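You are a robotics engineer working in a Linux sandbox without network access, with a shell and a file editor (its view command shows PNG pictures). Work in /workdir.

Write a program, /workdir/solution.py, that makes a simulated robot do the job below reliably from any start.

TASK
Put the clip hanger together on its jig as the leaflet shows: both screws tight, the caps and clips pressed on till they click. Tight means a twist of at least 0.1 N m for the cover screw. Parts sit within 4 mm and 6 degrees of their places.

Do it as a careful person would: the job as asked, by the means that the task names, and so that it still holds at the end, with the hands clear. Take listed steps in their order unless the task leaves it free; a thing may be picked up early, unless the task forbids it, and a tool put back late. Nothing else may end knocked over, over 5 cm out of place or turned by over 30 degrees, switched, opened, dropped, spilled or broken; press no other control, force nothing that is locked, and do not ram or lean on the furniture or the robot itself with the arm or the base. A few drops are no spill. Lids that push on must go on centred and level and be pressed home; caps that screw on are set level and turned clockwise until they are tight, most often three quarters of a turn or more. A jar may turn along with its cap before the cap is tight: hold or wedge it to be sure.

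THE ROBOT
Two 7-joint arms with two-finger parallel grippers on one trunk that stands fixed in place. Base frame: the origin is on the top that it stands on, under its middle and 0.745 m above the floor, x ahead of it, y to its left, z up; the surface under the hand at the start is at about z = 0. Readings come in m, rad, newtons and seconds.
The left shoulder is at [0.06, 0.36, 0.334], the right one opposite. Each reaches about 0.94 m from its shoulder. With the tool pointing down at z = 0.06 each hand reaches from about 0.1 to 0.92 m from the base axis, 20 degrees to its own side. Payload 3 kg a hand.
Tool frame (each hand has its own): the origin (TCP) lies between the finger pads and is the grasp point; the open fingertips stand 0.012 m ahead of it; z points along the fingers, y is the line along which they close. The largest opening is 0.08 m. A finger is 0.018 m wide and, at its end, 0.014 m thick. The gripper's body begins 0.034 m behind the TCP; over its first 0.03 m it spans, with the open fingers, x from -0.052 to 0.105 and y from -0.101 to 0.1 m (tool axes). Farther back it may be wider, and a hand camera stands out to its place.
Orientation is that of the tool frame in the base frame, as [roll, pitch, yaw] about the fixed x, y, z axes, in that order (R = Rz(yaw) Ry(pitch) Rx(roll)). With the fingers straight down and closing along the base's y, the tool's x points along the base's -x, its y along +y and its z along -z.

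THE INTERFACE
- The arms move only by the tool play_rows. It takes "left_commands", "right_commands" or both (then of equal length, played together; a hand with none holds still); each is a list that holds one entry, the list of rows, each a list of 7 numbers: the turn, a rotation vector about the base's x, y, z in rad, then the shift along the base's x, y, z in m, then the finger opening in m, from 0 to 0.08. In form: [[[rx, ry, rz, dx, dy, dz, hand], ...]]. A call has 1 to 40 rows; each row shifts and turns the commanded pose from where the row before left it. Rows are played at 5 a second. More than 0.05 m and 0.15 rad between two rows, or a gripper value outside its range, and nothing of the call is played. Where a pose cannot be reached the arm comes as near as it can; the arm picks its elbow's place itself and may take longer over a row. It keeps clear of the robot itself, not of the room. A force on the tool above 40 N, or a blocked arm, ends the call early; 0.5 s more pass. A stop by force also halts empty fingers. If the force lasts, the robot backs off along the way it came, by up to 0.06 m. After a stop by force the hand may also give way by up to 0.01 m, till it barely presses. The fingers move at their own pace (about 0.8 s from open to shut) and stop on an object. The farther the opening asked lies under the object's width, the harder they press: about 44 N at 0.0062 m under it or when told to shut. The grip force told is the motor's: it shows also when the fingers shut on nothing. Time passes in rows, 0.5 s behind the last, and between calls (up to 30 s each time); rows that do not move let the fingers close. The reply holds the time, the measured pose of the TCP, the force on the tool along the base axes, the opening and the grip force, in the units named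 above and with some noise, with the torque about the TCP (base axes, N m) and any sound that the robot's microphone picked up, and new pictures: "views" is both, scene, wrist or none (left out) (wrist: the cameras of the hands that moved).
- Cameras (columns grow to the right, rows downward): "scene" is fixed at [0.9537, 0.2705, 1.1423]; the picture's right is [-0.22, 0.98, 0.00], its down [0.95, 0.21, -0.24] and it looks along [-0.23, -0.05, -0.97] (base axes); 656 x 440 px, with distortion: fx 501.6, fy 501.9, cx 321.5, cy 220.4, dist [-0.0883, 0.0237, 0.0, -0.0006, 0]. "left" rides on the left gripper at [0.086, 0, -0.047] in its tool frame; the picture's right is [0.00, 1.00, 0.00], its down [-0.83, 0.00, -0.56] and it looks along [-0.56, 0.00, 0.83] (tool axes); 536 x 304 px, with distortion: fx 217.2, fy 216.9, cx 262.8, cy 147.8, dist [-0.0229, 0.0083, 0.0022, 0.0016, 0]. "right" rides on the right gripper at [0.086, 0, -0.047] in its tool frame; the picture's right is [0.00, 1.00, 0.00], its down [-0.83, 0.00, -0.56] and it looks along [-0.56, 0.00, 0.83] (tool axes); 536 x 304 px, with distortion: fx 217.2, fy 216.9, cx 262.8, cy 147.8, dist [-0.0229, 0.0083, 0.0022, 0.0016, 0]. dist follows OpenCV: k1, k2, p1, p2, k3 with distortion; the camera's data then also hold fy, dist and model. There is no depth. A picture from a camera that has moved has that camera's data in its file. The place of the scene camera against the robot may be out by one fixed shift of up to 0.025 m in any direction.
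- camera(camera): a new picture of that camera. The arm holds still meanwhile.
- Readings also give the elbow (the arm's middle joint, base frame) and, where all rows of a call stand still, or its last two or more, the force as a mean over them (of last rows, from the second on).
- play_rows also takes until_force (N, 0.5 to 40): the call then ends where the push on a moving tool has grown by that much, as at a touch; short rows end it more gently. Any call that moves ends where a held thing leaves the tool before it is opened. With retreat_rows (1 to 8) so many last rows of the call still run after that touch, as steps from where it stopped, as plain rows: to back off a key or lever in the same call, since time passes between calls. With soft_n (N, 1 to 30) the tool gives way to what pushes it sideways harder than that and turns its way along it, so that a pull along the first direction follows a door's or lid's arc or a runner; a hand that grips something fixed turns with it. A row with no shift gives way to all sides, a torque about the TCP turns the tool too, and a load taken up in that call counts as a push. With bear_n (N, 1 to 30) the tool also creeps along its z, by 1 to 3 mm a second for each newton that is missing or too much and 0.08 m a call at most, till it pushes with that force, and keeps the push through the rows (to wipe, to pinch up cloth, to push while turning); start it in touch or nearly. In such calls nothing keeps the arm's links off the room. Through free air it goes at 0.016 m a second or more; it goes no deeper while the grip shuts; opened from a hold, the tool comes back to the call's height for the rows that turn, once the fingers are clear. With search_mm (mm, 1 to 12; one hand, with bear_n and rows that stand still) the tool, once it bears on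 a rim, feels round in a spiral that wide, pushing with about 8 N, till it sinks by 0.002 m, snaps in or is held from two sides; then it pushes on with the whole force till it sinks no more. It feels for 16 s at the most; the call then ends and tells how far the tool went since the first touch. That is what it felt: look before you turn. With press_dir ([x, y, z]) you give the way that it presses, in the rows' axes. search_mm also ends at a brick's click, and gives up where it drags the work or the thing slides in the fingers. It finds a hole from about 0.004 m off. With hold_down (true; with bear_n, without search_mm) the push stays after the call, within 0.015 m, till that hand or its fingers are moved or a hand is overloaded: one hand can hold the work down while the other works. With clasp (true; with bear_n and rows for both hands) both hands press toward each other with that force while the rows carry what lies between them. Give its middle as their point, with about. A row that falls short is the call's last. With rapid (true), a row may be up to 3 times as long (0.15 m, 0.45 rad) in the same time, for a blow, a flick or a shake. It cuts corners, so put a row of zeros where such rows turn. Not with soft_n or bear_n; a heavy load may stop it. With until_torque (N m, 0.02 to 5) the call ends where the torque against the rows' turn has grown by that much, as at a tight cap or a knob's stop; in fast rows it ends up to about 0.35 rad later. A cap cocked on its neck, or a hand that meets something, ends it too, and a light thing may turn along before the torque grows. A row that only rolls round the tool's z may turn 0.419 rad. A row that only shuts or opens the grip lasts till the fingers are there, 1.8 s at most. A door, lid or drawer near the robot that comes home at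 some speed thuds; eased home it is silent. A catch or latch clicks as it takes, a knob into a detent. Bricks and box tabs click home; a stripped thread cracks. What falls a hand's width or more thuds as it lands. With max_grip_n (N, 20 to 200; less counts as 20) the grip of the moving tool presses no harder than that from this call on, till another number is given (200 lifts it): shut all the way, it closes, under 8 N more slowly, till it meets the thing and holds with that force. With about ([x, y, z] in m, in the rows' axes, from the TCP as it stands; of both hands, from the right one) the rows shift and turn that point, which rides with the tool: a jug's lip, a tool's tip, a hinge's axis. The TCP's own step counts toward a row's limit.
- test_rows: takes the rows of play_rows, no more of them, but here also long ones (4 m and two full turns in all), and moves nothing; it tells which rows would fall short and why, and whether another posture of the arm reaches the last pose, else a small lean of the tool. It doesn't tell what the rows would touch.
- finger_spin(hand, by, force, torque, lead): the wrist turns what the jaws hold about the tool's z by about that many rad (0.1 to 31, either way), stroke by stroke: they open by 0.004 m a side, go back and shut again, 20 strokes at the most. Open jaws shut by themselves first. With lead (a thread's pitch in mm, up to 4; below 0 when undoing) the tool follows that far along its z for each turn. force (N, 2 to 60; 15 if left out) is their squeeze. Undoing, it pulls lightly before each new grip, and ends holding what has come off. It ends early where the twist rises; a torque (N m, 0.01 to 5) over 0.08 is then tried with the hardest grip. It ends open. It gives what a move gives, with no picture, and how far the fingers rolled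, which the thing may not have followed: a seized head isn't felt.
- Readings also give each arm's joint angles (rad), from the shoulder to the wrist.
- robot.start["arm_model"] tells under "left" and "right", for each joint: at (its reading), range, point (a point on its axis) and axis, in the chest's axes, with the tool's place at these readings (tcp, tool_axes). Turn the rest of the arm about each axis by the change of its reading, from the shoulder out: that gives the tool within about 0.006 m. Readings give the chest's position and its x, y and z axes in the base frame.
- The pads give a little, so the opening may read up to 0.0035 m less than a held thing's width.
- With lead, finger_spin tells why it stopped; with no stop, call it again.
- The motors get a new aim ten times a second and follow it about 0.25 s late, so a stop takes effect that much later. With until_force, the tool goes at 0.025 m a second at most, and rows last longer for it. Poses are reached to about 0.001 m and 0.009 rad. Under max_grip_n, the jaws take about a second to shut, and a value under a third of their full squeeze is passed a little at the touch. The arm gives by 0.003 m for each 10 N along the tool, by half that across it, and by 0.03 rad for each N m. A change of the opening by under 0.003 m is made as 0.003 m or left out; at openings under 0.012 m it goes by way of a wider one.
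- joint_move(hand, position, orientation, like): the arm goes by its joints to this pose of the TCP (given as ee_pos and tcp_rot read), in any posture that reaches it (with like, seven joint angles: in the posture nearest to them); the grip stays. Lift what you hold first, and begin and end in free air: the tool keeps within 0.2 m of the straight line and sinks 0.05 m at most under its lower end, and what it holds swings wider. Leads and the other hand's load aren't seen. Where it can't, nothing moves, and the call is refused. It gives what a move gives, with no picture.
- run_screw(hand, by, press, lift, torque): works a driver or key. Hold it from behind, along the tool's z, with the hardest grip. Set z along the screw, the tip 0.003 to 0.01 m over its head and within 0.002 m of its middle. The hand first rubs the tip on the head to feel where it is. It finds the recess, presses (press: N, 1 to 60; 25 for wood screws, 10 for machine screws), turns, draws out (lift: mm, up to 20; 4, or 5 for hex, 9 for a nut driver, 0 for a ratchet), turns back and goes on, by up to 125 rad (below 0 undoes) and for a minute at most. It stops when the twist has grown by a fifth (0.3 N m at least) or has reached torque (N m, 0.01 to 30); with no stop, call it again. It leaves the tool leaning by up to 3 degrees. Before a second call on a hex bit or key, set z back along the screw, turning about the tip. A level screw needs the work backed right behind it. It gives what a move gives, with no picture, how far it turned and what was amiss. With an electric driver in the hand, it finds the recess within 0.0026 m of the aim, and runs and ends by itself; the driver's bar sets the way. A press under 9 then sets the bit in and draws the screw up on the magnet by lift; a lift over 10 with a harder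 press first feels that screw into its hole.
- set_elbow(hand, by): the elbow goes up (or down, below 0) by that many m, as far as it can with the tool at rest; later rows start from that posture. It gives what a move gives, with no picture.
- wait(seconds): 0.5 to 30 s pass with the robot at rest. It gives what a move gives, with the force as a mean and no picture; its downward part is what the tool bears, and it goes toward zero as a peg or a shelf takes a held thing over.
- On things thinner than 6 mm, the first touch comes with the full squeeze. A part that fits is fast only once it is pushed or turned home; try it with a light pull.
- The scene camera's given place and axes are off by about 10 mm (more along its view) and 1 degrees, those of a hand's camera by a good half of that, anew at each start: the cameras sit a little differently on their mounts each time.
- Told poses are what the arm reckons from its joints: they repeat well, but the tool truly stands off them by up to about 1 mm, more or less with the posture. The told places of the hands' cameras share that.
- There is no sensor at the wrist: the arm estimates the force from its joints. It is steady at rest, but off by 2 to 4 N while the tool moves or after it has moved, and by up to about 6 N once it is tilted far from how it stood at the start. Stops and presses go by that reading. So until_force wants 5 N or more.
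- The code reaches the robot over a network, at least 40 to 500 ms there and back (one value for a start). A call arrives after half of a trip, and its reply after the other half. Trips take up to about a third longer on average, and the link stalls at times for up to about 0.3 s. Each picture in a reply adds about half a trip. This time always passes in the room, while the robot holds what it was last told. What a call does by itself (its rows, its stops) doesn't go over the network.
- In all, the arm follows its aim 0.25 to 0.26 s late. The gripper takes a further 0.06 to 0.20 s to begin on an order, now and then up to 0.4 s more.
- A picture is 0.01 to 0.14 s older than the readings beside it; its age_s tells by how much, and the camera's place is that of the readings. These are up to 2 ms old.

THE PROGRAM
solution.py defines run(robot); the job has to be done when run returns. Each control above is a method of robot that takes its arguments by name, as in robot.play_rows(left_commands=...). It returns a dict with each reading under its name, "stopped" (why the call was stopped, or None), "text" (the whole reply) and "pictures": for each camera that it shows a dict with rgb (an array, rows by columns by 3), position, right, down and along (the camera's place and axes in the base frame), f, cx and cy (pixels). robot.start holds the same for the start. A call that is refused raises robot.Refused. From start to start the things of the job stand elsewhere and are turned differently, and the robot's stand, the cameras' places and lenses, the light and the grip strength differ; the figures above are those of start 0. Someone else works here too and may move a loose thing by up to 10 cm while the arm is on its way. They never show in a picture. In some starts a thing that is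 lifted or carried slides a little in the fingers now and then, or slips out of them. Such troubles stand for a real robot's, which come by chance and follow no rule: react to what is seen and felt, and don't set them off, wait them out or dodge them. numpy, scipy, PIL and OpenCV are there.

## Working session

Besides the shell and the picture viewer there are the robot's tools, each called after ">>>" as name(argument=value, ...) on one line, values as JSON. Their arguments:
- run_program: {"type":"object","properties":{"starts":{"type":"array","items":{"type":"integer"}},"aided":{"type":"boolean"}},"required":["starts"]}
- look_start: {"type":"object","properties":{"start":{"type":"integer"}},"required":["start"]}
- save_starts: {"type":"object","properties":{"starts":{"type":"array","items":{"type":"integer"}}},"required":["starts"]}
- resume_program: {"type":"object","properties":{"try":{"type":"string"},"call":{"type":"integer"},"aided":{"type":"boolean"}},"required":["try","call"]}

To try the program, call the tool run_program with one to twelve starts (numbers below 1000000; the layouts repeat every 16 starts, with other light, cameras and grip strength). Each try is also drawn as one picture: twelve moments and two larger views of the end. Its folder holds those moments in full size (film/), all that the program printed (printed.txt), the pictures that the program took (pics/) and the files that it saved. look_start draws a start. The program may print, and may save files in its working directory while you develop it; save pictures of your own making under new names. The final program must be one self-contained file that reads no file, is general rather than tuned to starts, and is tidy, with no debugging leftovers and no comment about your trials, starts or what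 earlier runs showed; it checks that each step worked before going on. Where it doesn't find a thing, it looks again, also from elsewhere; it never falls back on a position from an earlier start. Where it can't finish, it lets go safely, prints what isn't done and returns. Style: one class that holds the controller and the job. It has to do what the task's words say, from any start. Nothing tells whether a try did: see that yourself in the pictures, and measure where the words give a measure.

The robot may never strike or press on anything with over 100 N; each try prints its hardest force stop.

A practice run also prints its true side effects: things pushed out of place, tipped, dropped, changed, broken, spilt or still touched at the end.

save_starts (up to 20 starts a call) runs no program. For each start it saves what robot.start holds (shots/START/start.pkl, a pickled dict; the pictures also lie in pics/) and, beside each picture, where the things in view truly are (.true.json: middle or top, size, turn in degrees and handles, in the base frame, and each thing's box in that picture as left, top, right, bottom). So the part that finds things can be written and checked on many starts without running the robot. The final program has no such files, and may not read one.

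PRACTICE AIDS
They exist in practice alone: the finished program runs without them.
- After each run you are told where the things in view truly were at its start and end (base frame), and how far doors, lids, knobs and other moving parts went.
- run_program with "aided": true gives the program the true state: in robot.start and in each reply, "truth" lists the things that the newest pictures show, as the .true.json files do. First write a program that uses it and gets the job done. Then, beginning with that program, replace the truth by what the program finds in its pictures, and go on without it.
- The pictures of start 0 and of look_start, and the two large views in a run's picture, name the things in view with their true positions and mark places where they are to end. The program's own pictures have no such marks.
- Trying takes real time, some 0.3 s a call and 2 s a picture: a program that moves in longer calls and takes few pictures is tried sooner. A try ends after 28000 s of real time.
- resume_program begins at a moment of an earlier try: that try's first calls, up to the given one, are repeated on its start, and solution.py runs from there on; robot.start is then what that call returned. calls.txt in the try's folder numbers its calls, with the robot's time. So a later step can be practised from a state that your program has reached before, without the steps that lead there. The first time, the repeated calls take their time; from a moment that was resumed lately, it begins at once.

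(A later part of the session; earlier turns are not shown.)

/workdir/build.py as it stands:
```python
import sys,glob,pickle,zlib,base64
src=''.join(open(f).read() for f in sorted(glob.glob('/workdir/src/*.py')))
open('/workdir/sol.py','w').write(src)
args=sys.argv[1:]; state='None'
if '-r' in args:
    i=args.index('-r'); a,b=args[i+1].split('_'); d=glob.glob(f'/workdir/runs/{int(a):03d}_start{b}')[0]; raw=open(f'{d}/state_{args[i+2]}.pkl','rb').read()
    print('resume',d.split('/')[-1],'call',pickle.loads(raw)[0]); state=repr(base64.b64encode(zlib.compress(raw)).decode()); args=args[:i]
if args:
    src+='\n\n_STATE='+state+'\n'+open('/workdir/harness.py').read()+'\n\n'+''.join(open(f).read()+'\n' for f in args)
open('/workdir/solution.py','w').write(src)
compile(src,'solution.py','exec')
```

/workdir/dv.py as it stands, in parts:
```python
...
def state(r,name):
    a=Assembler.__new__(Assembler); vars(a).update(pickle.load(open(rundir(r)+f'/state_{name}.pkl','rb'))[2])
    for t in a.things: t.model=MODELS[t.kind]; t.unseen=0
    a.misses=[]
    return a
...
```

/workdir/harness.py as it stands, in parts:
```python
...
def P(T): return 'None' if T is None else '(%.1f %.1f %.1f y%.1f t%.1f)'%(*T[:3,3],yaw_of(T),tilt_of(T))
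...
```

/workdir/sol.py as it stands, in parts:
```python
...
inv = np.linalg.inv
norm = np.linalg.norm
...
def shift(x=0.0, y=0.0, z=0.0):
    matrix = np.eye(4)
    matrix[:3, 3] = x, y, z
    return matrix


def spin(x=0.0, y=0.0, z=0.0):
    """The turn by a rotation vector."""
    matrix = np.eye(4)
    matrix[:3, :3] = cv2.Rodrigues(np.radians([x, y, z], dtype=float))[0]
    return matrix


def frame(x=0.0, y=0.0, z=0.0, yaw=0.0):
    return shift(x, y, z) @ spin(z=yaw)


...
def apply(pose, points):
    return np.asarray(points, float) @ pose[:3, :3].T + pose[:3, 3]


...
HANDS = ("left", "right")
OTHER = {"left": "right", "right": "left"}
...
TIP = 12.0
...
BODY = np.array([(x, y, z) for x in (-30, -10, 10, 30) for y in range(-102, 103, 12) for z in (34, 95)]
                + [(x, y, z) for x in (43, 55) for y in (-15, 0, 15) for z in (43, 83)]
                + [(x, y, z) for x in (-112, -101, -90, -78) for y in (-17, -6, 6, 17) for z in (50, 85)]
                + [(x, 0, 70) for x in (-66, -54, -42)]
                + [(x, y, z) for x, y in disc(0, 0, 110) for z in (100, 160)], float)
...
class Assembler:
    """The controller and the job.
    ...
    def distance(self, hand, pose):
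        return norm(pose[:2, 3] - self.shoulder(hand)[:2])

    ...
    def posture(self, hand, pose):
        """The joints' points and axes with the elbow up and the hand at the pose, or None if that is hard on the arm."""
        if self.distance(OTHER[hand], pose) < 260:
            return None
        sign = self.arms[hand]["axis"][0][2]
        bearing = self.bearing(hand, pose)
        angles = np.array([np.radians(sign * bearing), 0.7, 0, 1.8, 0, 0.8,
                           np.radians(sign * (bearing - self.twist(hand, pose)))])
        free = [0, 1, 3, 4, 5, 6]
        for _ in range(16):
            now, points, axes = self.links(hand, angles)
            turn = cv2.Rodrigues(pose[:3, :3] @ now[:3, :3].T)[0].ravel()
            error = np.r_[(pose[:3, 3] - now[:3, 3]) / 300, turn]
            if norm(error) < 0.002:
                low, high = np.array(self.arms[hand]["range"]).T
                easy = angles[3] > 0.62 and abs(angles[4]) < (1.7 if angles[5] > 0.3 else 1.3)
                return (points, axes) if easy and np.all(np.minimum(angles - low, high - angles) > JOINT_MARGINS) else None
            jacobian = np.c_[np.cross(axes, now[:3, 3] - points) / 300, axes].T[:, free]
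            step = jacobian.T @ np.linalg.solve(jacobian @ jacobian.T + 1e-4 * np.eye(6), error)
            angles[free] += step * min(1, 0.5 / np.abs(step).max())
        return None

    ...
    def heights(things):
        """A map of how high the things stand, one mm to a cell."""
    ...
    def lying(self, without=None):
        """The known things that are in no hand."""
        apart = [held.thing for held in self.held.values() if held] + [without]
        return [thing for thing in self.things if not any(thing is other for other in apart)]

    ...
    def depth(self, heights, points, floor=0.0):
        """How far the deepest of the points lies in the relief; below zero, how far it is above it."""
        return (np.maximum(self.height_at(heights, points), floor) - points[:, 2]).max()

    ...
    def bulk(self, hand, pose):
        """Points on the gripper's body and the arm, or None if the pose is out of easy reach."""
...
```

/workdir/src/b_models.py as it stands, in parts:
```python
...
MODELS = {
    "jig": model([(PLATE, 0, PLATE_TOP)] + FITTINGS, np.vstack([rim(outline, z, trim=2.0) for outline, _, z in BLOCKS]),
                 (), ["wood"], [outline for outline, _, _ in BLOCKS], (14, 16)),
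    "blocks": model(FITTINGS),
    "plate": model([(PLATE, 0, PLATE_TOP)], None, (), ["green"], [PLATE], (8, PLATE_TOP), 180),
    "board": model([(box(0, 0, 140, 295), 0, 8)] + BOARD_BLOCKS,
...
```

>>> run_program(starts=[279,280,282,283,284,285,286,287,288,289,290,294], aided=false)

```text
start 279: the program ran to its end; ended at 1882 s after 909 calls; force stops 1, the hardest at 40 N; side effects: none; picture: runs/058_start279/film.png
truly, at the start (base frame, m): pinned yoke middle [0.707, -0.36, 0.012], turned -149.0 degrees; brass hook middle [0.438, -0.097, 0.005], turned -159.0 degrees; left hanger arm middle [0.676, -0.073, 0.017], turned 158.0 degrees; right hanger arm middle [0.72, 0.417, 0.017], turned 27.0 degrees; yoke cover middle [0.574, -0.145, 0.021], turned 177.0 degrees; cranked trouser bar middle [0.655, 0.53, 0.008], turned -179.0 degrees; cover screw middle [0.839, -0.152, 0.004], turned 103.0 degrees; cover screw middle [0.843, 0.003, 0.004], turned -34.0 degrees; domed cap middle [0.526, 0.014, 0.008], turned 72.0 degrees; trouser clip middle [0.731, 0.628, 0.007], turned 31.0 degrees; domed cap middle [0.826, 0.202, 0.008], turned -17.0 degrees; trouser clip middle [0.567, 0.424, 0.007], turned -46.0 degrees; leaflet middle [0.307, 0.201, 0.133], turned 92.0 degrees; fittings board middle [0.654, -0.189, 0.009], turned 87.0 degrees; stubby screwdriver middle [0.618, 0.616, 0.052], turned -129.0 degrees; screwdriver stand middle [0.62, 0.618, 0.019], turned 54.0 degrees
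truly, at the end (base frame, m): pinned yoke middle [0.665, 0.17, 0.024], turned -90.0 degrees; brass hook middle [0.62, 0.17, 0.023], turned 90.0 degrees; left hanger arm middle [0.694, 0.074, 0.033], turned 90.0 degrees; right hanger arm middle [0.694, 0.266, 0.033], turned 90.0 degrees; yoke cover middle [0.665, 0.17, 0.032], turned -90.0 degrees; cranked trouser bar middle [0.737, 0.171, 0.038], turned 90.0 degrees; cover screw middle [0.665, 0.194, 0.031], turned 19.0 degrees; cover screw middle [0.665, 0.146, 0.031], turned 94.0 degrees; domed cap middle [0.725, 0.336, 0.05], turned 70.0 degrees; trouser clip middle [0.763, 0.086, 0.039], turned 90.0 degrees; domed cap middle [0.726, 0.004, 0.05], turned -48.0 degrees; trouser clip middle [0.763, 0.256, 0.039], turned 89.0 degrees; stubby screwdriver middle [0.618, 0.616, 0.052], turned -130.0 degrees; screwdriver stand middle [0.62, 0.618, 0.019], turned 54.0 degrees
The clip hanger is put together.

start 280: the program ran to its end; ended at 2019 s after 901 calls; force stops 0; side effects: none; picture: runs/058_start280/film.png
truly, at the start (base frame, m): pinned yoke middle [0.797, -0.156, 0.02], turned -101.0 degrees; brass hook middle [0.482, -0.006, 0.005], turned -177.0 degrees; left hanger arm middle [0.802, 0.04, 0.017], turned 62.0 degrees; right hanger arm middle [0.701, 0.416, 0.017], turned 27.0 degrees; yoke cover middle [0.585, -0.165, 0.021], turned 180.0 degrees; cranked trouser bar middle [0.65, 0.519, 0.008], turned 180.0 degrees; cover screw middle [0.734, -0.303, 0.004], turned 90.0 degrees; cover screw middle [0.555, -0.077, 0.004], turned 15.0 degrees; domed cap middle [0.627, -0.328, 0.008], turned 13.0 degrees; trouser clip middle [0.683, 0.6, 0.007], turned 132.0 degrees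; domed cap middle [0.437, 0.387, 0.008], turned -28.0 degrees; trouser clip middle [0.559, 0.69, 0.007], turned 47.0 degrees; stubby screwdriver middle [0.479, 0.603, 0.052], turned -91.0 degrees; screwdriver stand middle [0.479, 0.605, 0.019], turned 92.0 degrees; fittings board middle [0.667, -0.205, 0.009], turned 90.0 degrees; leaflet middle [0.298, 0.218, 0.133], turned 87.0 degrees
truly, at the end (base frame, m): pinned yoke middle [0.665, 0.17, 0.024], turned -90.0 degrees; brass hook middle [0.62, 0.171, 0.023], turned 89.0 degrees; left hanger arm middle [0.694, 0.073, 0.033], turned 90.0 degrees; right hanger arm middle [0.694, 0.266, 0.033], turned 90.0 degrees; yoke cover middle [0.665, 0.17, 0.032], turned 90.0 degrees; cranked trouser bar middle [0.738, 0.17, 0.038], turned 90.0 degrees; cover screw middle [0.665, 0.146, 0.031], turned 58.0 degrees; cover screw middle [0.665, 0.194, 0.031], turned 70.0 degrees; domed cap middle [0.726, 0.336, 0.05], turned -160.0 degrees; trouser clip middle [0.764, 0.085, 0.039], turned 89.0 degrees; domed cap middle [0.726, 0.004, 0.05], turned 126.0 degrees; trouser clip middle [0.764, 0.255, 0.039], turned 90.0 degrees; stubby screwdriver middle [0.479, 0.603, 0.052], turned -92.0 degrees; screwdriver stand middle [0.479, 0.605, 0.019], turned 92.0 degrees
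The clip hanger is put together.

start 282: the program ran to its end; ended at 2196 s after 892 calls; force stops 0; side effects: none; picture: runs/058_start282/film.png
truly, at the start (base frame, m): pinned yoke middle [0.658, -0.16, 0.02], turned 176.0 degrees; brass hook middle [0.524, -0.316, 0.005], turned 103.0 degrees; left hanger arm middle [0.808, 0.026, 0.017], turned 69.0 degrees; right hanger arm middle [0.683, 0.427, 0.017], turned 178.0 degrees; yoke cover middle [0.503, -0.149, 0.021], turned 176.0 degrees; cranked trouser bar middle [0.645, 0.518, 0.008], turned -179.0 degrees; cover screw middle [0.797, -0.215, 0.004], turned 6.0 degrees; cover screw middle [0.523, -0.213, 0.012], turned -106.0 degrees; domed cap middle [0.496, 0.202, 0.008], turned 111.0 degrees; trouser clip middle [0.777, 0.592, 0.007], turned -82.0 degrees; domed cap middle [0.562, 0.415, 0.008], turned 52.0 degrees; trouser clip middle [0.495, 0.299, 0.007], turned -174.0 degrees; stubby screwdriver middle [0.524, 0.632, 0.052], turned -62.0 degrees; screwdriver stand middle [0.524, 0.634, 0.019], turned 121.0 degrees; fittings board middle [0.583, -0.194, 0.009], turned 86.0 degrees; leaflet middle [0.304, 0.168, 0.133], turned 90.0 degrees
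truly, at the end (base frame, m): pinned yoke middle [0.665, 0.17, 0.024], turned -90.0 degrees; brass hook middle [0.62, 0.17, 0.023], turned 90.0 degrees; left hanger arm middle [0.694, 0.074, 0.033], turned 90.0 degrees; right hanger arm middle [0.694, 0.267, 0.033], turned 90.0 degrees; yoke cover middle [0.665, 0.17, 0.033], turned -90.0 degrees; cranked trouser bar middle [0.738, 0.17, 0.038], turned 90.0 degrees; cover screw middle [0.665, 0.146, 0.032], turned 46.0 degrees; cover screw middle [0.665, 0.194, 0.032], turned 14.0 degrees; domed cap middle [0.726, 0.336, 0.05], turned 79.0 degrees; trouser clip middle [0.763, 0.085, 0.039], turned 89.0 degrees; domed cap middle [0.726, 0.005, 0.05], turned 26.0 degrees; trouser clip middle [0.764, 0.255, 0.039], turned 90.0 degrees; stubby screwdriver middle [0.524, 0.632, 0.052], turned -63.0 degrees; screwdriver stand middle [0.524, 0.634, 0.019], turned 121.0 degrees
The clip hanger is put together.

start 283: the program ran to its end; ended at 1789 s after 905 calls; force stops 2, the hardest at 40 N; side effects: none; picture: runs/058_start283/film.png
truly, at the start (base frame, m): pinned yoke middle [0.76, -0.114, 0.019], turned 10.0 degrees; brass hook middle [0.734, -0.346, 0.005], turned 129.0 degrees; left hanger arm middle [0.848, 0.026, 0.017], turned -117.0 degrees; right hanger arm middle [0.745, 0.401, 0.017], turned 15.0 degrees; yoke cover middle [0.612, -0.15, 0.021], turned -179.0 degrees; cranked trouser bar middle [0.65, 0.544, 0.008], turned 179.0 degrees; cover screw middle [0.466, -0.246, 0.004], turned 80.0 degrees; cover screw middle [0.449, -0.086, 0.004], turned 36.0 degrees; domed cap middle [0.465, -0.046, 0.008], turned 2.0 degrees; trouser clip middle [0.816, 0.269, 0.007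], turned 14.0 degrees; domed cap middle [0.468, 0.265, 0.008], turned -175.0 degrees; trouser clip middle [0.794, 0.6, 0.007], turned 83.0 degrees; fittings board middle [0.695, -0.189, 0.009], turned 91.0 degrees; stubby screwdriver middle [0.64, 0.639, 0.052], turned -97.0 degrees; leaflet middle [0.302, 0.179, 0.133], turned 95.0 degrees; screwdriver stand middle [0.64, 0.641, 0.019], turned 87.0 degrees
truly, at the end (base frame, m): pinned yoke middle [0.665, 0.17, 0.024], turned 90.0 degrees; brass hook middle [0.62, 0.17, 0.023], turned 91.0 degrees; left hanger arm middle [0.694, 0.074, 0.033], turned 90.0 degrees; right hanger arm middle [0.694, 0.266, 0.033], turned 90.0 degrees; yoke cover middle [0.665, 0.17, 0.033], turned 90.0 degrees; cranked trouser bar middle [0.738, 0.17, 0.038], turned 90.0 degrees; cover screw middle [0.665, 0.146, 0.032], turned 98.0 degrees; cover screw middle [0.665, 0.194, 0.032], turned 84.0 degrees; domed cap middle [0.726, 0.004, 0.05], turned -54.0 degrees; trouser clip middle [0.763, 0.255, 0.039], turned 90.0 degrees; domed cap middle [0.726, 0.336, 0.05], turned 31.0 degrees; trouser clip middle [0.763, 0.085, 0.039], turned 90.0 degrees; stubby screwdriver middle [0.64, 0.639, 0.052], turned -97.0 degrees; screwdriver stand middle [0.64, 0.641, 0.019], turned 87.0 degrees
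The clip hanger is put together.

start 284: the program ran to its end; ended at 2392 s after 1021 calls; force stops 0; side effects: none; picture: runs/058_start284/film.png
truly, at the start (base frame, m): pinned yoke middle [0.74, -0.165, 0.02], turned 180.0 degrees; brass hook middle [0.603, -0.331, 0.005], turned -121.0 degrees; left hanger arm middle [0.682, -0.075, 0.017], turned 161.0 degrees; right hanger arm middle [0.618, 0.432, 0.017], turned 179.0 degrees; yoke cover middle [0.585, -0.165, 0.021], turned -180.0 degrees; cranked trouser bar middle [0.635, 0.535, 0.008], turned 179.0 degrees; cover screw middle [0.817, -0.092, 0.004], turned 2.0 degrees; cover screw middle [0.641, -0.203, 0.012], turned -4.0 degrees; domed cap middle [0.471, 0.225, 0.008], turned -8.0 degrees; trouser clip middle [0.807, 0.67, 0.007], turned 56.0 degrees; domed cap middle [0.489, 0.367, 0.008], turned -178.0 degrees; trouser clip middle [0.82, 0.304, 0.007], turned 126.0 degrees; leaflet middle [0.319, 0.205, 0.133], turned 87.0 degrees; stubby screwdriver middle [0.627, 0.619, 0.052], turned -116.0 degrees; fittings board middle [0.667, -0.205, 0.009], turned 90.0 degrees; screwdriver stand middle [0.629, 0.621, 0.019], turned 68.0 degrees
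truly, at the end (base frame, m): pinned yoke middle [0.665, 0.17, 0.024], turned -90.0 degrees; brass hook middle [0.62, 0.171, 0.023], turned 90.0 degrees; left hanger arm middle [0.694, 0.074, 0.033], turned 90.0 degrees; right hanger arm middle [0.693, 0.267, 0.033], turned 90.0 degrees; yoke cover middle [0.665, 0.17, 0.033], turned 90.0 degrees; cranked trouser bar middle [0.738, 0.171, 0.038], turned 90.0 degrees; cover screw middle [0.665, 0.146, 0.032], turned 45.0 degrees; cover screw middle [0.665, 0.194, 0.032], turned 109.0 degrees; domed cap middle [0.726, 0.005, 0.05], turned 170.0 degrees; trouser clip middle [0.763, 0.087, 0.039], turned 92.0 degrees; domed cap middle [0.725, 0.337, 0.05], turned 5.0 degrees; trouser clip middle [0.763, 0.256, 0.039], turned 90.0 degrees; stubby screwdriver middle [0.627, 0.619, 0.052], turned -116.0 degrees; screwdriver stand middle [0.629, 0.621, 0.019], turned 68.0 degrees
The clip hanger is put together.

start 285: the program ran to its end; ended at 1958 s after 983 calls; force stops 0; side effects: none; picture: runs/058_start285/film.png
truly, at the start (base frame, m): pinned yoke middle [0.834, -0.1, 0.012], turned -81.0 degrees; brass hook middle [0.679, -0.353, 0.005], turned 138.0 degrees; left hanger arm middle [0.628, -0.083, 0.017], turned 139.0 degrees; right hanger arm middle [0.818, 0.314, 0.017], turned 92.0 degrees; yoke cover middle [0.585, -0.165, 0.021], turned -180.0 degrees; cranked trouser bar middle [0.531, 0.521, 0.008], turned 176.0 degrees; cover screw middle [0.858, -0.227, 0.004], turned 48.0 degrees; cover screw middle [0.823, 0.146, 0.004], turned 113.0 degrees; domed cap middle [0.467, 0.07, 0.008], turned -127.0 degrees; trouser clip middle [0.763, 0.575, 0.007], turned 49.0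 degrees; domed cap middle [0.45, 0.162, 0.008], turned -21.0 degrees; trouser clip middle [0.672, 0.672, 0.007], turned 24.0 degrees; fittings board middle [0.667, -0.205, 0.009], turned 90.0 degrees; leaflet middle [0.305, 0.227, 0.133], turned 93.0 degrees; stubby screwdriver middle [0.566, 0.637, 0.052], turned -89.0 degrees; screwdriver stand middle [0.566, 0.64, 0.019], turned 95.0 degrees
truly, at the end (base frame, m): pinned yoke middle [0.665, 0.17, 0.024], turned -90.0 degrees; brass hook middle [0.62, 0.17, 0.023], turned 90.0 degrees; left hanger arm middle [0.694, 0.073, 0.033], turned 90.0 degrees; right hanger arm middle [0.694, 0.266, 0.033], turned 90.0 degrees; yoke cover middle [0.665, 0.17, 0.033], turned 90.0 degrees; cranked trouser bar middle [0.738, 0.17, 0.038], turned 90.0 degrees; cover screw middle [0.665, 0.146, 0.032], turned 37.0 degrees; cover screw middle [0.665, 0.194, 0.032], turned 54.0 degrees; domed cap middle [0.726, 0.004, 0.05], turned 172.0 degrees; trouser clip middle [0.764, 0.085, 0.039], turned 90.0 degrees; domed cap middle [0.726, 0.336, 0.05], turned 159.0 degrees; trouser clip middle [0.763, 0.255, 0.039], turned 90.0 degrees; stubby screwdriver middle [0.566, 0.637, 0.052], turned -89.0 degrees; screwdriver stand middle [0.566, 0.64, 0.019], turned 95.0 degrees
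The clip hanger is put together.

start 286: the program ran to its end; ended at 1819 s after 847 calls; force stops 0; side effects: none; picture: runs/058_start286/film.png
truly, at the start (base frame, m): pinned yoke middle [0.488, -0.074, 0.012], turned -53.0 degrees; brass hook middle [0.543, -0.318, 0.011], turned 77.0 degrees; left hanger arm middle [0.681, -0.075, 0.017], turned 158.0 degrees; right hanger arm middle [0.749, 0.389, 0.017], turned 7.0 degrees; yoke cover middle [0.517, -0.21, 0.021], turned -174.0 degrees; cranked trouser bar middle [0.623, 0.517, 0.008], turned 178.0 degrees; cover screw middle [0.843, -0.164, 0.004], turned -53.0 degrees; cover screw middle [0.803, 0.089, 0.004], turned -24.0 degrees; domed cap middle [0.485, 0.134, 0.008], turned -78.0 degrees; trouser clip middle [0.508, 0.407, 0.007], turned -151.0 degrees; domed cap middle [0.746, 0.576, 0.008], turned -50.0 degrees; trouser clip middle [0.625, 0.649, 0.007], turned 55.0 degrees; leaflet middle [0.311, 0.253, 0.133], turned 84.0 degrees; fittings board middle [0.604, -0.24, 0.009], turned 96.0 degrees; stubby screwdriver middle [0.435, 0.601, 0.052], turned -104.0 degrees; screwdriver stand middle [0.436, 0.603, 0.019], turned 80.0 degrees
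truly, at the end (base frame, m): pinned yoke middle [0.665, 0.17, 0.024], turned 90.0 degrees; brass hook middle [0.62, 0.17, 0.023], turned 90.0 degrees; left hanger arm middle [0.694, 0.073, 0.033], turned 90.0 degrees; right hanger arm middle [0.694, 0.266, 0.033], turned 90.0 degrees; yoke cover middle [0.665, 0.169, 0.033], turned 90.0 degrees; cranked trouser bar middle [0.737, 0.169, 0.038], turned 90.0 degrees; cover screw middle [0.665, 0.146, 0.032], turned 51.0 degrees; cover screw middle [0.665, 0.194, 0.032], turned 122.0 degrees; domed cap middle [0.726, 0.336, 0.05], turned -109.0 degrees; trouser clip middle [0.763, 0.254, 0.039], turned 89.0 degrees; domed cap middle [0.725, 0.004, 0.05], turned -80.0 degrees; trouser clip middle [0.763, 0.084, 0.039], turned 90.0 degrees; stubby screwdriver middle [0.435, 0.601, 0.052], turned -104.0 degrees; screwdriver stand middle [0.436, 0.603, 0.019], turned 80.0 degrees; fittings board middle [0.604, -0.24, 0.009], turned 96.0 degrees
The clip hanger is put together.

start 287: the program ran to its end; ended at 1834 s after 882 calls; force stops 1, the hardest at 41 N; side effects: none; picture: runs/058_start287/film.png
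truly, at the start (base frame, m): pinned yoke middle [0.532, -0.346, 0.012], turned 161.0 degrees; brass hook middle [0.775, -0.348, 0.005], turned -114.0 degrees; left hanger arm middle [0.809, -0.021, 0.017], turned 53.0 degrees; right hanger arm middle [0.804, 0.324, 0.017], turned -41.0 degrees; yoke cover middle [0.585, -0.165, 0.021], turned 180.0 degrees; cranked trouser bar middle [0.65, 0.519, 0.008], turned 180.0 degrees; cover screw middle [0.522, -0.09, 0.004], turned -59.0 degrees; cover screw middle [0.535, -0.05, 0.004], turned 121.0 degrees; domed cap middle [0.495, -0.017, 0.008], turned -160.0 degrees; trouser clip middle [0.764, 0.623, 0.007], turned 45.0 degrees; domed cap middle [0.831, 0.444, 0.008], turned -32.0 degrees; trouser clip middle [0.511, 0.335, 0.007], turned -178.0 degrees; fittings board middle [0.667, -0.205, 0.009], turned 90.0 degrees; leaflet middle [0.313, 0.072, 0.133], turned 87.0 degrees; stubby screwdriver middle [0.582, 0.66, 0.052], turned -122.0 degrees; screwdriver stand middle [0.583, 0.662, 0.019], turned 62.0 degrees
truly, at the end (base frame, m): pinned yoke middle [0.665, 0.169, 0.024], turned 90.0 degrees; brass hook middle [0.62, 0.169, 0.023], turned 91.0 degrees; left hanger arm middle [0.694, 0.073, 0.033], turned 90.0 degrees; right hanger arm middle [0.693, 0.266, 0.033], turned 90.0 degrees; yoke cover middle [0.665, 0.169, 0.033], turned 90.0 degrees; cranked trouser bar middle [0.737, 0.17, 0.038], turned 90.0 degrees; cover screw middle [0.665, 0.145, 0.032], turned 74.0 degrees; cover screw middle [0.665, 0.193, 0.032], turned 155.0 degrees; domed cap middle [0.724, 0.335, 0.05], turned 168.0 degrees; trouser clip middle [0.763, 0.085, 0.039], turned 90.0 degrees; domed cap middle [0.725, 0.003, 0.05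], turned -60.0 degrees; trouser clip middle [0.762, 0.255, 0.039], turned 90.0 degrees; stubby screwdriver middle [0.582, 0.66, 0.052], turned -123.0 degrees; screwdriver stand middle [0.583, 0.662, 0.019], turned 62.0 degrees
The clip hanger is put together.

start 288: the program ran to its end; ended at 2016 s after 904 calls; force stops 0; side effects: none; picture: runs/058_start288/film.png
truly, at the start (base frame, m): pinned yoke middle [0.85, -0.16, 0.012], turned 89.0 degrees; brass hook middle [0.473, -0.292, 0.005], turned 87.0 degrees; left hanger arm middle [0.822, 0.209, 0.017], turned 59.0 degrees; right hanger arm middle [0.734, 0.422, 0.017], turned 21.0 degrees; yoke cover middle [0.585, -0.165, 0.021], turned 180.0 degrees; cranked trouser bar middle [0.671, 0.536, 0.008], turned 180.0 degrees; cover screw middle [0.725, -0.074, 0.004], turned -48.0 degrees; cover screw middle [0.707, -0.266, 0.012], turned 18.0 degrees; domed cap middle [0.462, -0.112, 0.008], turned -164.0 degrees; trouser clip middle [0.631, 0.637, 0.007], turned 163.0 degrees; domed cap middle [0.505, 0.187, 0.008], turned -133.0 degrees; trouser clip middle [0.475, 0.336, 0.007], turned -39.0 degrees; leaflet middle [0.307, 0.21, 0.133], turned 95.0 degrees; stubby screwdriver middle [0.501, 0.636, 0.052], turned -77.0 degrees; fittings board middle [0.667, -0.205, 0.009], turned 90.0 degrees; screwdriver stand middle [0.5, 0.638, 0.019], turned 106.0 degrees
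truly, at the end (base frame, m): pinned yoke middle [0.665, 0.17, 0.024], turned 90.0 degrees; brass hook middle [0.62, 0.17, 0.023], turned 90.0 degrees; left hanger arm middle [0.694, 0.073, 0.033], turned 90.0 degrees; right hanger arm middle [0.694, 0.267, 0.033], turned 90.0 degrees; yoke cover middle [0.665, 0.17, 0.033], turned 90.0 degrees; cranked trouser bar middle [0.737, 0.171, 0.038], turned 90.0 degrees; cover screw middle [0.665, 0.146, 0.032], turned 73.0 degrees; cover screw middle [0.665, 0.194, 0.031], turned 19.0 degrees; domed cap middle [0.726, 0.004, 0.05], turned -132.0 degrees; trouser clip middle [0.763, 0.086, 0.039], turned 90.0 degrees; domed cap middle [0.725, 0.336, 0.05], turned -133.0 degrees; trouser clip middle [0.763, 0.255, 0.039], turned 89.0 degrees; stubby screwdriver middle [0.501, 0.636, 0.052], turned -78.0 degrees; screwdriver stand middle [0.5, 0.638, 0.019], turned 106.0 degrees
The clip hanger is put together.

start 289: the program ran to its end; ended at 1938 s after 945 calls; force stops 0; side effects: none; picture: runs/058_start289/film.png
truly, at the start (base frame, m): pinned yoke middle [0.848, -0.22, 0.012], turned 90.0 degrees; brass hook middle [0.602, -0.273, 0.011], turned -152.0 degrees; left hanger arm middle [0.672, -0.077, 0.017], turned 157.0 degrees; right hanger arm middle [0.71, 0.419, 0.017], turned 24.0 degrees; yoke cover middle [0.576, -0.158, 0.021], turned -177.0 degrees; cranked trouser bar middle [0.655, 0.533, 0.008], turned 179.0 degrees; cover screw middle [0.803, -0.189, 0.012], turned -21.0 degrees; cover screw middle [0.774, -0.292, 0.004], turned -16.0 degrees; domed cap middle [0.493, 0.114, 0.008], turned -21.0 degrees; trouser clip middle [0.783, 0.666, 0.007], turned -168.0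 degrees; domed cap middle [0.707, 0.608, 0.008], turned -143.0 degrees; trouser clip middle [0.484, 0.391, 0.007], turned -167.0 degrees; fittings board middle [0.661, -0.194, 0.009], turned 93.0 degrees; stubby screwdriver middle [0.548, 0.625, 0.052], turned -105.0 degrees; screwdriver stand middle [0.549, 0.628, 0.019], turned 78.0 degrees; leaflet middle [0.291, 0.108, 0.133], turned 89.0 degrees
truly, at the end (base frame, m): pinned yoke middle [0.665, 0.17, 0.024], turned 90.0 degrees; brass hook middle [0.62, 0.17, 0.023], turned 90.0 degrees; left hanger arm middle [0.694, 0.074, 0.033], turned 90.0 degrees; right hanger arm middle [0.694, 0.267, 0.033], turned 90.0 degrees; yoke cover middle [0.665, 0.171, 0.032], turned 90.0 degrees; cranked trouser bar middle [0.737, 0.171, 0.038], turned 90.0 degrees; cover screw middle [0.665, 0.146, 0.031], turned 72.0 degrees; cover screw middle [0.665, 0.194, 0.031], turned 74.0 degrees; domed cap middle [0.725, 0.336, 0.05], turned -21.0 degrees; trouser clip middle [0.763, 0.086, 0.039], turned 90.0 degrees; domed cap middle [0.725, 0.004, 0.05], turned -178.0 degrees; trouser clip middle [0.763, 0.256, 0.039], turned 90.0 degrees; stubby screwdriver middle [0.548, 0.625, 0.052], turned -106.0 degrees; screwdriver stand middle [0.549, 0.628, 0.019], turned 78.0 degrees
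The clip hanger is put together.

start 290: the program ran to its end; ended at 2055 s after 970 calls; force stops 1, the hardest at 40 N; side effects: none; picture: runs/058_start290/film.png
truly, at the start (base frame, m): pinned yoke middle [0.74, -0.165, 0.02], turned -180.0 degrees; brass hook middle [0.784, -0.252, 0.017], turned 97.0 degrees; left hanger arm middle [0.736, -0.052, 0.017], turned -18.0 degrees; right hanger arm middle [0.711, 0.421, 0.017], turned -7.0 degrees; yoke cover middle [0.585, -0.165, 0.021], turned -180.0 degrees; cranked trouser bar middle [0.601, 0.532, 0.008], turned 177.0 degrees; cover screw middle [0.821, -0.154, 0.004], turned 8.0 degrees; domed cap middle [0.516, -0.005, 0.008], turned -47.0 degrees; trouser clip middle [0.761, 0.613, 0.007], turned 175.0 degrees; domed cap middle [0.702, 0.602, 0.008], turned -30.0 degrees; trouser clip middle [0.697, 0.68, 0.007], turned 177.0 degrees; stubby screwdriver middle [0.563, 0.639, 0.052], turned -93.0 degrees; screwdriver stand middle [0.563, 0.641, 0.019], turned 91.0 degrees
truly, at the end (base frame, m): pinned yoke middle [0.665, 0.17, 0.024], turned -90.0 degrees; brass hook middle [0.621, 0.171, 0.023], turned 90.0 degrees; left hanger arm middle [0.693, 0.073, 0.033], turned 90.0 degrees; right hanger arm middle [0.694, 0.266, 0.033], turned 89.0 degrees; yoke cover middle [0.665, 0.17, 0.032], turned 90.0 degrees; cranked trouser bar middle [0.737, 0.169, 0.038], turned 90.0 degrees; cover screw middle [0.665, 0.146, 0.031], turned -92.0 degrees; cover screw middle [0.665, 0.194, 0.031], turned 3.0 degrees; domed cap middle [0.726, 0.336, 0.05], turned 160.0 degrees; trouser clip middle [0.762, 0.084, 0.039], turned 90.0 degrees; domed cap middle [0.724, 0.004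, 0.05], turned -91.0 degrees; trouser clip middle [0.764, 0.254, 0.039], turned 89.0 degrees; stubby screwdriver middle [0.563, 0.639, 0.052], turned -93.0 degrees; screwdriver stand middle [0.563, 0.641, 0.019], turned 91.0 degrees
The clip hanger is put together.

start 294: the program ran to its end; ended at 2068 s after 887 calls; force stops 0; side effects: none; picture: runs/058_start294/film.png
truly, at the start (base frame, m): pinned yoke middle [0.67, -0.174, 0.02], turned 177.0 degrees; brass hook middle [0.415, -0.261, 0.01], turned 121.0 degrees; left hanger arm middle [0.73, -0.077, 0.017], turned 177.0 degrees; right hanger arm middle [0.697, 0.425, 0.017], turned 18.0 degrees; yoke cover middle [0.516, -0.165, 0.021], turned 177.0 degrees; cranked trouser bar middle [0.559, 0.531, 0.008], turned -179.0 degrees; cover screw middle [0.672, -0.365, 0.004], turned -49.0 degrees; cover screw middle [0.747, -0.219, 0.008], turned 15.0 degrees; domed cap middle [0.519, 0.094, 0.008], turned -150.0 degrees; trouser clip middle [0.698, 0.673, 0.007], turned -139.0 degrees; domed cap middle [0.555, 0.403, 0.008], turned 79.0 degrees; trouser clip middle [0.706, 0.592, 0.007], turned 80.0 degrees; fittings board middle [0.596, -0.21, 0.009], turned 87.0 degrees; leaflet middle [0.389, 0.185, 0.133], turned 90.0 degrees; stubby screwdriver middle [0.498, 0.632, 0.052], turned -96.0 degrees; screwdriver stand middle [0.498, 0.634, 0.019], turned 88.0 degrees
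truly, at the end (base frame, m): pinned yoke middle [0.665, 0.17, 0.024], turned 90.0 degrees; brass hook middle [0.62, 0.17, 0.023], turned 90.0 degrees; left hanger arm middle [0.694, 0.073, 0.033], turned 90.0 degrees; right hanger arm middle [0.694, 0.266, 0.033], turned 90.0 degrees; yoke cover middle [0.665, 0.17, 0.032], turned -90.0 degrees; cranked trouser bar middle [0.738, 0.169, 0.038], turned 90.0 degrees; cover screw middle [0.665, 0.194, 0.031], turned 130.0 degrees; cover screw middle [0.665, 0.146, 0.031], turned 70.0 degrees; domed cap middle [0.725, 0.004, 0.05], turned 150.0 degrees; trouser clip middle [0.763, 0.084, 0.039], turned 90.0 degrees; domed cap middle [0.726, 0.336, 0.05], turned 20.0 degrees; trouser clip middle [0.763, 0.254, 0.039], turned 90.0 degrees; stubby screwdriver middle [0.498, 0.632, 0.052], turned -96.0 degrees; screwdriver stand middle [0.498, 0.634, 0.019], turned 88.0 degrees; fittings board middle [0.596, -0.21, 0.009], turned 87.0 degrees
The clip hanger is put together.
```

```bash
cd /workdir && ls runs | tail -14 | tr '\n' ' ' && python3 build.py && mkdir -p keep && cp solution.py keep/solution_058.py && rm -rf keep/src_058 && cp -r src keep/src_058; ls runs/058_start279 | head; ls runs/058_start279/film; tail -5 runs/058_start279/calls.txt | cut -c1-200
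```

```text
056_start255 057_start255 058_start279 058_start280 058_start282 058_start283 058_start284 058_start285 058_start286 058_start287 058_start288 058_start289 058_start290 058_start294 calls.txt
film
film.png
pics
printed.txt
solution.py
00_0s.png
01_43s.png
02_98s.png
03_150s.png
04_223s.png
05_390s.png
06_544s.png
07_887s.png
08_1093s.png
09_1337s.png
10_1646s.png
11_1882s.png
905 1872.5 s play_rows
906 1874.7 s play_rows
907 1876.2 s play_rows
908 1881.1 s play_rows
909 1882.0 s set_elbow
```

```bash
cd /workdir && cat > t1.py <<'E'
exec(open('dv.py').read())
a=state('48_249','clip1')
for t in a.things: print(t.kind,P(t.pose),t.fitted)
print(MODELS['leaflet'].prisms[0], len(MODELS['leaflet'].prisms)); print([p.round() .tolist() for p in MODELS['base'].prisms][0][:4], [ (p[:,2].max(), np.ptp(p[:,0])) for p in MODELS['base'].prisms])
print(a.arms['left']['range']); print(np.round(a.arms['left']['point'],3)); print(a.arms['left']['at'])
E
python3 t1.py; grep -n "leaflet\|\"base\"" src/b_models.py; ls runs/048_start249/film | head -20
```

```text
base (60.0 359.9 0.0 y0.0 t0.0) False
base (60.0 -360.1 0.0 y0.0 t0.0) False
jig (414.4 20.1 0.0 y90.0 t0.0) False
leaflet (288.4 -57.9 0.0 y90.0 t0.0) False
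screwdriver (204.5 472.8 0.0 y0.0 t0.0) False
board (377.9 -400.3 -0.0 y73.8 t0.0) False
yoke (414.4 19.7 12.0 y90.1 t0.0) True
cover (414.5 19.6 30.0 y-89.8 t0.0) True
right arm (413.7 18.3 16.0 y90.4 t0.0) True
left arm (414.1 20.6 16.0 y89.7 t0.0) True
bar (472.8 19.4 30.0 y90.0 t0.0) True
hook (414.2 19.6 16.0 y89.1 t0.0) True
cap (474.1 -146.8 42.0 y-90.0 t0.0) True
cap (473.6 186.5 42.0 y-30.0 t0.0) True
clip (500.6 105.0 30.0 y89.9 t0.0) True
clip (159.6 216.1 0.0 y45.0 t0.0) False
screw (414.5 -4.3 24.0 y0.0 t0.0) True
screw (414.4 43.7 24.0 y0.0 t0.0) True
[[-215.     -8.5     0.  ]
 [-215.     -8.5    13.08]
 [ 215.     -8.5     0.  ]
 [ 215.     -8.5    13.08]
 [ 215.      0.5     0.  ]
 [ 215.      0.5    13.08]
 [-215.      0.5     0.  ]
 [-215.      0.5    13.08]] 23
[[-155.0, -100.0, 0.0], [-155.0, -100.0, 35.0], [25.0, -100.0, 0.0], [25.0, -100.0, 35.0]] [(np.float64(35.0), np.float64(180.0)), (np.float64(50.0), np.float64(160.0)), (np.float64(700.0), np.float64(140.0))]
[[-2.86234, 2.86234], [-1.72788, 1.72788], [-2.86234, 2.86234], [0.10472, 3.03687], [-2.86234, 2.86234], [-0.57596, 3.12414], [-3.64774, 2.07694]]
[[ 0.06   0.36   0.   ]
 [ 0.06   0.36   0.   ]
 [-0.016  0.371  0.306]
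 [ 0.061  0.35   0.326]
 [ 0.425  0.257  0.214]
 [ 0.425  0.257  0.214]
 [ 0.511  0.236  0.106]]
[0.14032, -0.24679, 0.12182, 2.31902, 0.03368, 1.06884, 0.24103]
129:    "leaflet": model([(box(0, y, 430, 9), 0, min(272, 20 + 1.73 * y)) for y in range(-4, 165, 8)]
133:    "base": model([(box(-65, 0, 180, 200), 0, 35), (disc(0, 0, 160), 0, 50), (disc(0, 0, 140), 0, 700)]),
00_279s.png
01_331s.png
02_388s.png
03_485s.png
04_570s.png
05_672s.png
06_787s.png
07_1017s.png
08_1281s.png
09_1578s.png
10_1849s.png
11_2134s.png
```

View /workdir/runs/058_start279/film/11_1882s.png

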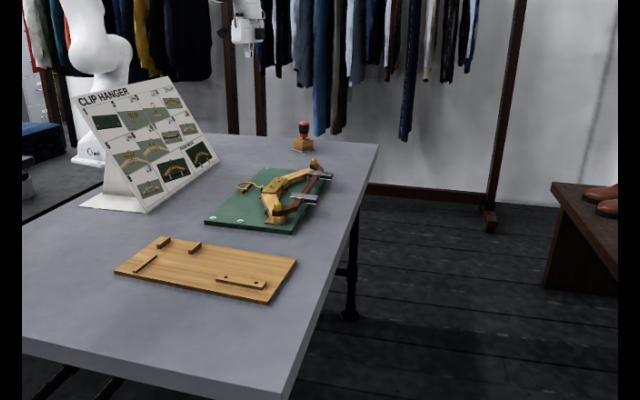

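View /workdir/runs/048_start249/film/11_2134s.png

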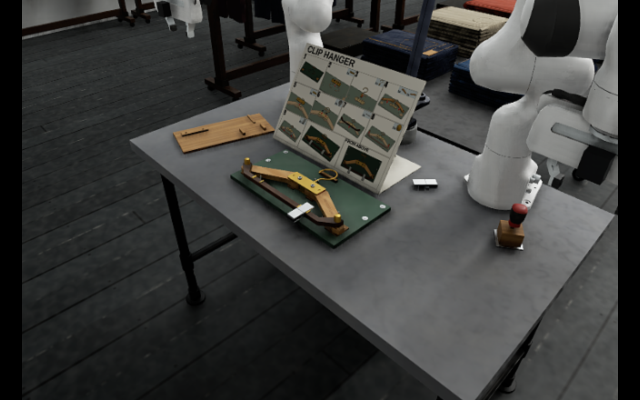

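```bash
cd /workdir && sed -n 125,135p src/b_models.py && cat > t3.py <<'E'
src=open('dv.py').read()
exec(src)
import inspect as _i, multiprocessing as mp
exec(open('sol.py').read().replace('self.distance(OTHER[hand], pose) < 260','False'))
TH=Assembler.thing
a=state('48_249','clip1')
c=[t for t in a.things if t.kind=='clip' and not t.fitted][0]
H=a.heights(a.lying(c)); rel={m:cv2.dilate(H,cv2.getStructuringElement(cv2.MORPH_ELLIPSE,(2*m+1,)*2)) for m in (0,4,8,12,20,30)}
def clear(p): return max([m for m in rel if a.depth(rel[m],p)<-2],default=-1)
def f(x):
    hand,s,yaw,pitch,roll=x
    pose=c.pose@shift(0,-10+s,4); pose=frame(*pose[:3,3],yaw)@spin(x=roll)@spin(y=pitch)@shift(z=TIP)
    cb=clear(apply(pose,BODY))
    if cb<4: return None
    b=a.bulk(hand,pose)
    if b is None: return None
    return min(cb,clear(b)),cb,x
X=[(h,s,y,p,r) for h in HANDS for s in(-22,-10,0) for y in range(-180,180,10) for p in range(-50,51,10) for r in(-15,-10,-5,0,5,10,15)]
with mp.Pool(2) as p: R=[r for r in p.map(f,X,50) if r]
R.sort(key=lambda r:(-r[0],abs(r[2][4]),abs(r[2][3])))
print(len(R),sum(r[0]>=4 for r in R))
for h in HANDS:
  for r in [r for r in R if r[2][0]==h][:30]: print(r)
E
time python3 t3.py
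```

```text
    "plate": model([(PLATE, 0, PLATE_TOP)], None, (), ["green"], [PLATE], (8, PLATE_TOP), 180),
    "board": model([(box(0, 0, 140, 295), 0, 8)] + BOARD_BLOCKS,
                   np.vstack([rim(outline, z) for outline, _, z in BOARD_BLOCKS[:2]]), (), ["wood", "brass"],
                   [box(0, 0, 140, 295)], (2, 8), 180),
    "leaflet": model([(box(0, y, 430, 9), 0, min(272, 20 + 1.73 * y)) for y in range(-4, 165, 8)]
                     + [(box(0, 180, 430, 40), 0, 10)]),
    "screwdriver": model([(disc(0, 0, 95), 0, 40), (disc(0, 0, 60), 0, 108)], None, (), ["red"],
                         [disc(0, 0, 34)], (75, 95), 1),
    "base": model([(box(-65, 0, 180, 200), 0, 35), (disc(0, 0, 160), 0, 50), (disc(0, 0, 140), 0, 700)]),
    "yoke": model([(FLAT, 0, 4), (disc(0, 0, 5.5), 4, 15.5)] + [(disc(x, 0, 10), 4, 18) for x in (-24, 24)]
                  + [(disc(x, 0, 4.5), 4, 23) for x in (-46, 46)],
27 0
(-1, 4, ('right', 0, -100, -10, 0))
(-1, 4, ('right', 0, -90, -10, 0))
(-1, 8, ('right', -10, -90, -20, 0))
(-1, 4, ('right', 0, -90, -20, 0))
(-1, 4, ('right', 0, -100, -10, -5))
(-1, 4, ('right', 0, -90, -10, -5))
(-1, 4, ('right', 0, -90, -10, 5))
(-1, 8, ('right', -10, -100, -20, -5))
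(-1, 8, ('right', -10, -90, -20, -5))
(-1, 8, ('right', -10, -90, -20, 5))
(-1, 4, ('right', -10, -80, -20, -5))
(-1, 4, ('right', 0, -100, -20, -5))
(-1, 12, ('right', 0, -90, -20, -5))
(-1, 4, ('right', 0, -90, -20, 5))
(-1, 4, ('right', 0, -90, -10, -10))
(-1, 4, ('right', 0, -90, -10, 10))
(-1, 4, ('right', -10, -100, -20, -10))
(-1, 8, ('right', -10, -90, -20, -10))
(-1, 8, ('right', -10, -90, -20, 10))
(-1, 4, ('right', -10, -80, -20, -10))
(-1, 8, ('right', 0, -100, -20, -10))
(-1, 12, ('right', 0, -90, -20, -10))
(-1, 4, ('right', -22, -100, -20, 15))
(-1, 4, ('right', -10, -100, -20, -15))
(-1, 8, ('right', -10, -90, -20, -15))
(-1, 12, ('right', 0, -100, -20, -15))
(-1, 12, ('right', 0, -90, -20, -15))
real	0m2.953s
user	0m4.255s
sys	0m0.161s
```

```bash
cd /workdir && cat > t4.py <<'E'
exec(open('t3.py').read().split('def f(x)')[0])
def corner(p):
    # distance to the true leaflet: leaning face, y<=152
    q=apply(inv(lf.pose),p); dx=max(abs(q[0])-210,0); u=np.clip(q[1]*.5+(q[2]-5)*.866,0,300); return norm([dx,q[1]-u*.5,q[2]-5-u*.866])
lf=[t for t in a.things if t.kind=='leaflet'][0]
for x in [(0,-90,-20,-15),(0,-90,-20,15),(0,-90,-20,10),(0,-90,-20,-10),(0,-90,-10,-10),(0,-90,-10,10),(-10,-90,-20,0),(-10,-90,-30,10),(-10,-90,-30,-10)]:
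    s,yaw,pitch,roll=x; hand='right'
    pose=c.pose@shift(0,-10+s,4); pose=frame(*pose[:3,3],yaw)@spin(x=roll)@spin(y=pitch)@shift(z=TIP)
    r=a.posture(hand,pose)
    if not r: print(x,None); continue
    joints,axes=r
    back = axes[4] * np.sign(axes[4] @ (joints[3] - joints[4])); inward = axes[5] * a.arms[hand]["axis"][0][2]
    balls = [(apply(pose, (0, 0, 207)), 55), (joints[4], 75)]+[(joints[4] + along * back + aside * inward, radius + along / 15) for along in range(0, 331, 30) for aside, radius in ((0, 62), (np.interp(along, (120, 270), (82, 10)), 54))]
    d=[corner(p)-r for p,r in balls]; k=int(np.argmin(d))
    print(x,'z',pose[:3,2].round(2),'wrist',joints[4].round(),'elbow',joints[3].round(),'worst',k,balls[k][0].round(),'%.0f'%d[k],'hand %.0f wrist %.0f'%(d[0],d[1]),'body %.0f'%min(corner(p) for p in apply(pose,BODY)), 'base %.0f'%(min(norm(p[:2]-(60,360))-r for p,r in balls)))
E
python3 t4.py
```

```text
(0, -90, -20, -15) z [0.24 0.34 0.91] wrist [194. 208. 239.] elbow [125. -83. 494.] worst 6 [186. 172. 286.] -11 hand 83 wrist -9 body 42 base 82
(0, -90, -20, 15) z [-0.24  0.34  0.91] wrist [121. 203. 236.] elbow [ 90. -83. 504.] worst 6 [118. 169. 285.] -33 hand 87 wrist -17 body 45 base 38
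(0, -90, -20, 10) z [-0.16  0.34  0.93] wrist [133. 201. 238.] elbow [ 96. -84. 505.] worst 6 [128. 167. 287.] -38 hand 82 wrist -22 body 45 base 49
(0, -90, -20, -10) z [0.16 0.34 0.93] wrist [181. 205. 240.] elbow [119. -84. 498.] worst 6 [173. 170. 288.] -21 hand 79 wrist -17 body 45 base 84
(0, -90, -10, -10) z [0.17 0.17 0.97] wrist [174. 167. 236.] elbow [117. -98. 521.] worst 1 [174. 167. 236.] -53 hand 45 wrist -53 body 29 base 114
(0, -90, -10, 10) z [-0.17  0.17  0.97] wrist [137. 161. 233.] elbow [ 99. -98. 526.] worst 4 [135. 146. 259.] -58 hand 45 wrist -56 body 36 base 77
(-10, -90, -20, 0) z [-0.    0.34  0.94] wrist [162. 195. 240.] elbow [110. -88. 507.] worst 6 [156. 161. 289.] -35 hand 70 wrist -31 body 38 base 86
(-10, -90, -30, 10) z [-0.15  0.5   0.85] wrist [138. 235. 235.] elbow [ 98. -70. 479.] worst 8 [131. 179. 304.] -20 hand 108 wrist 10 body 47 base 39
(-10, -90, -30, -10) z [0.15 0.5  0.85] wrist [189. 238. 237.] elbow [123. -70. 471.] worst 8 [177. 180. 304.] -6 hand 106 wrist 16 body 47 base 60
```

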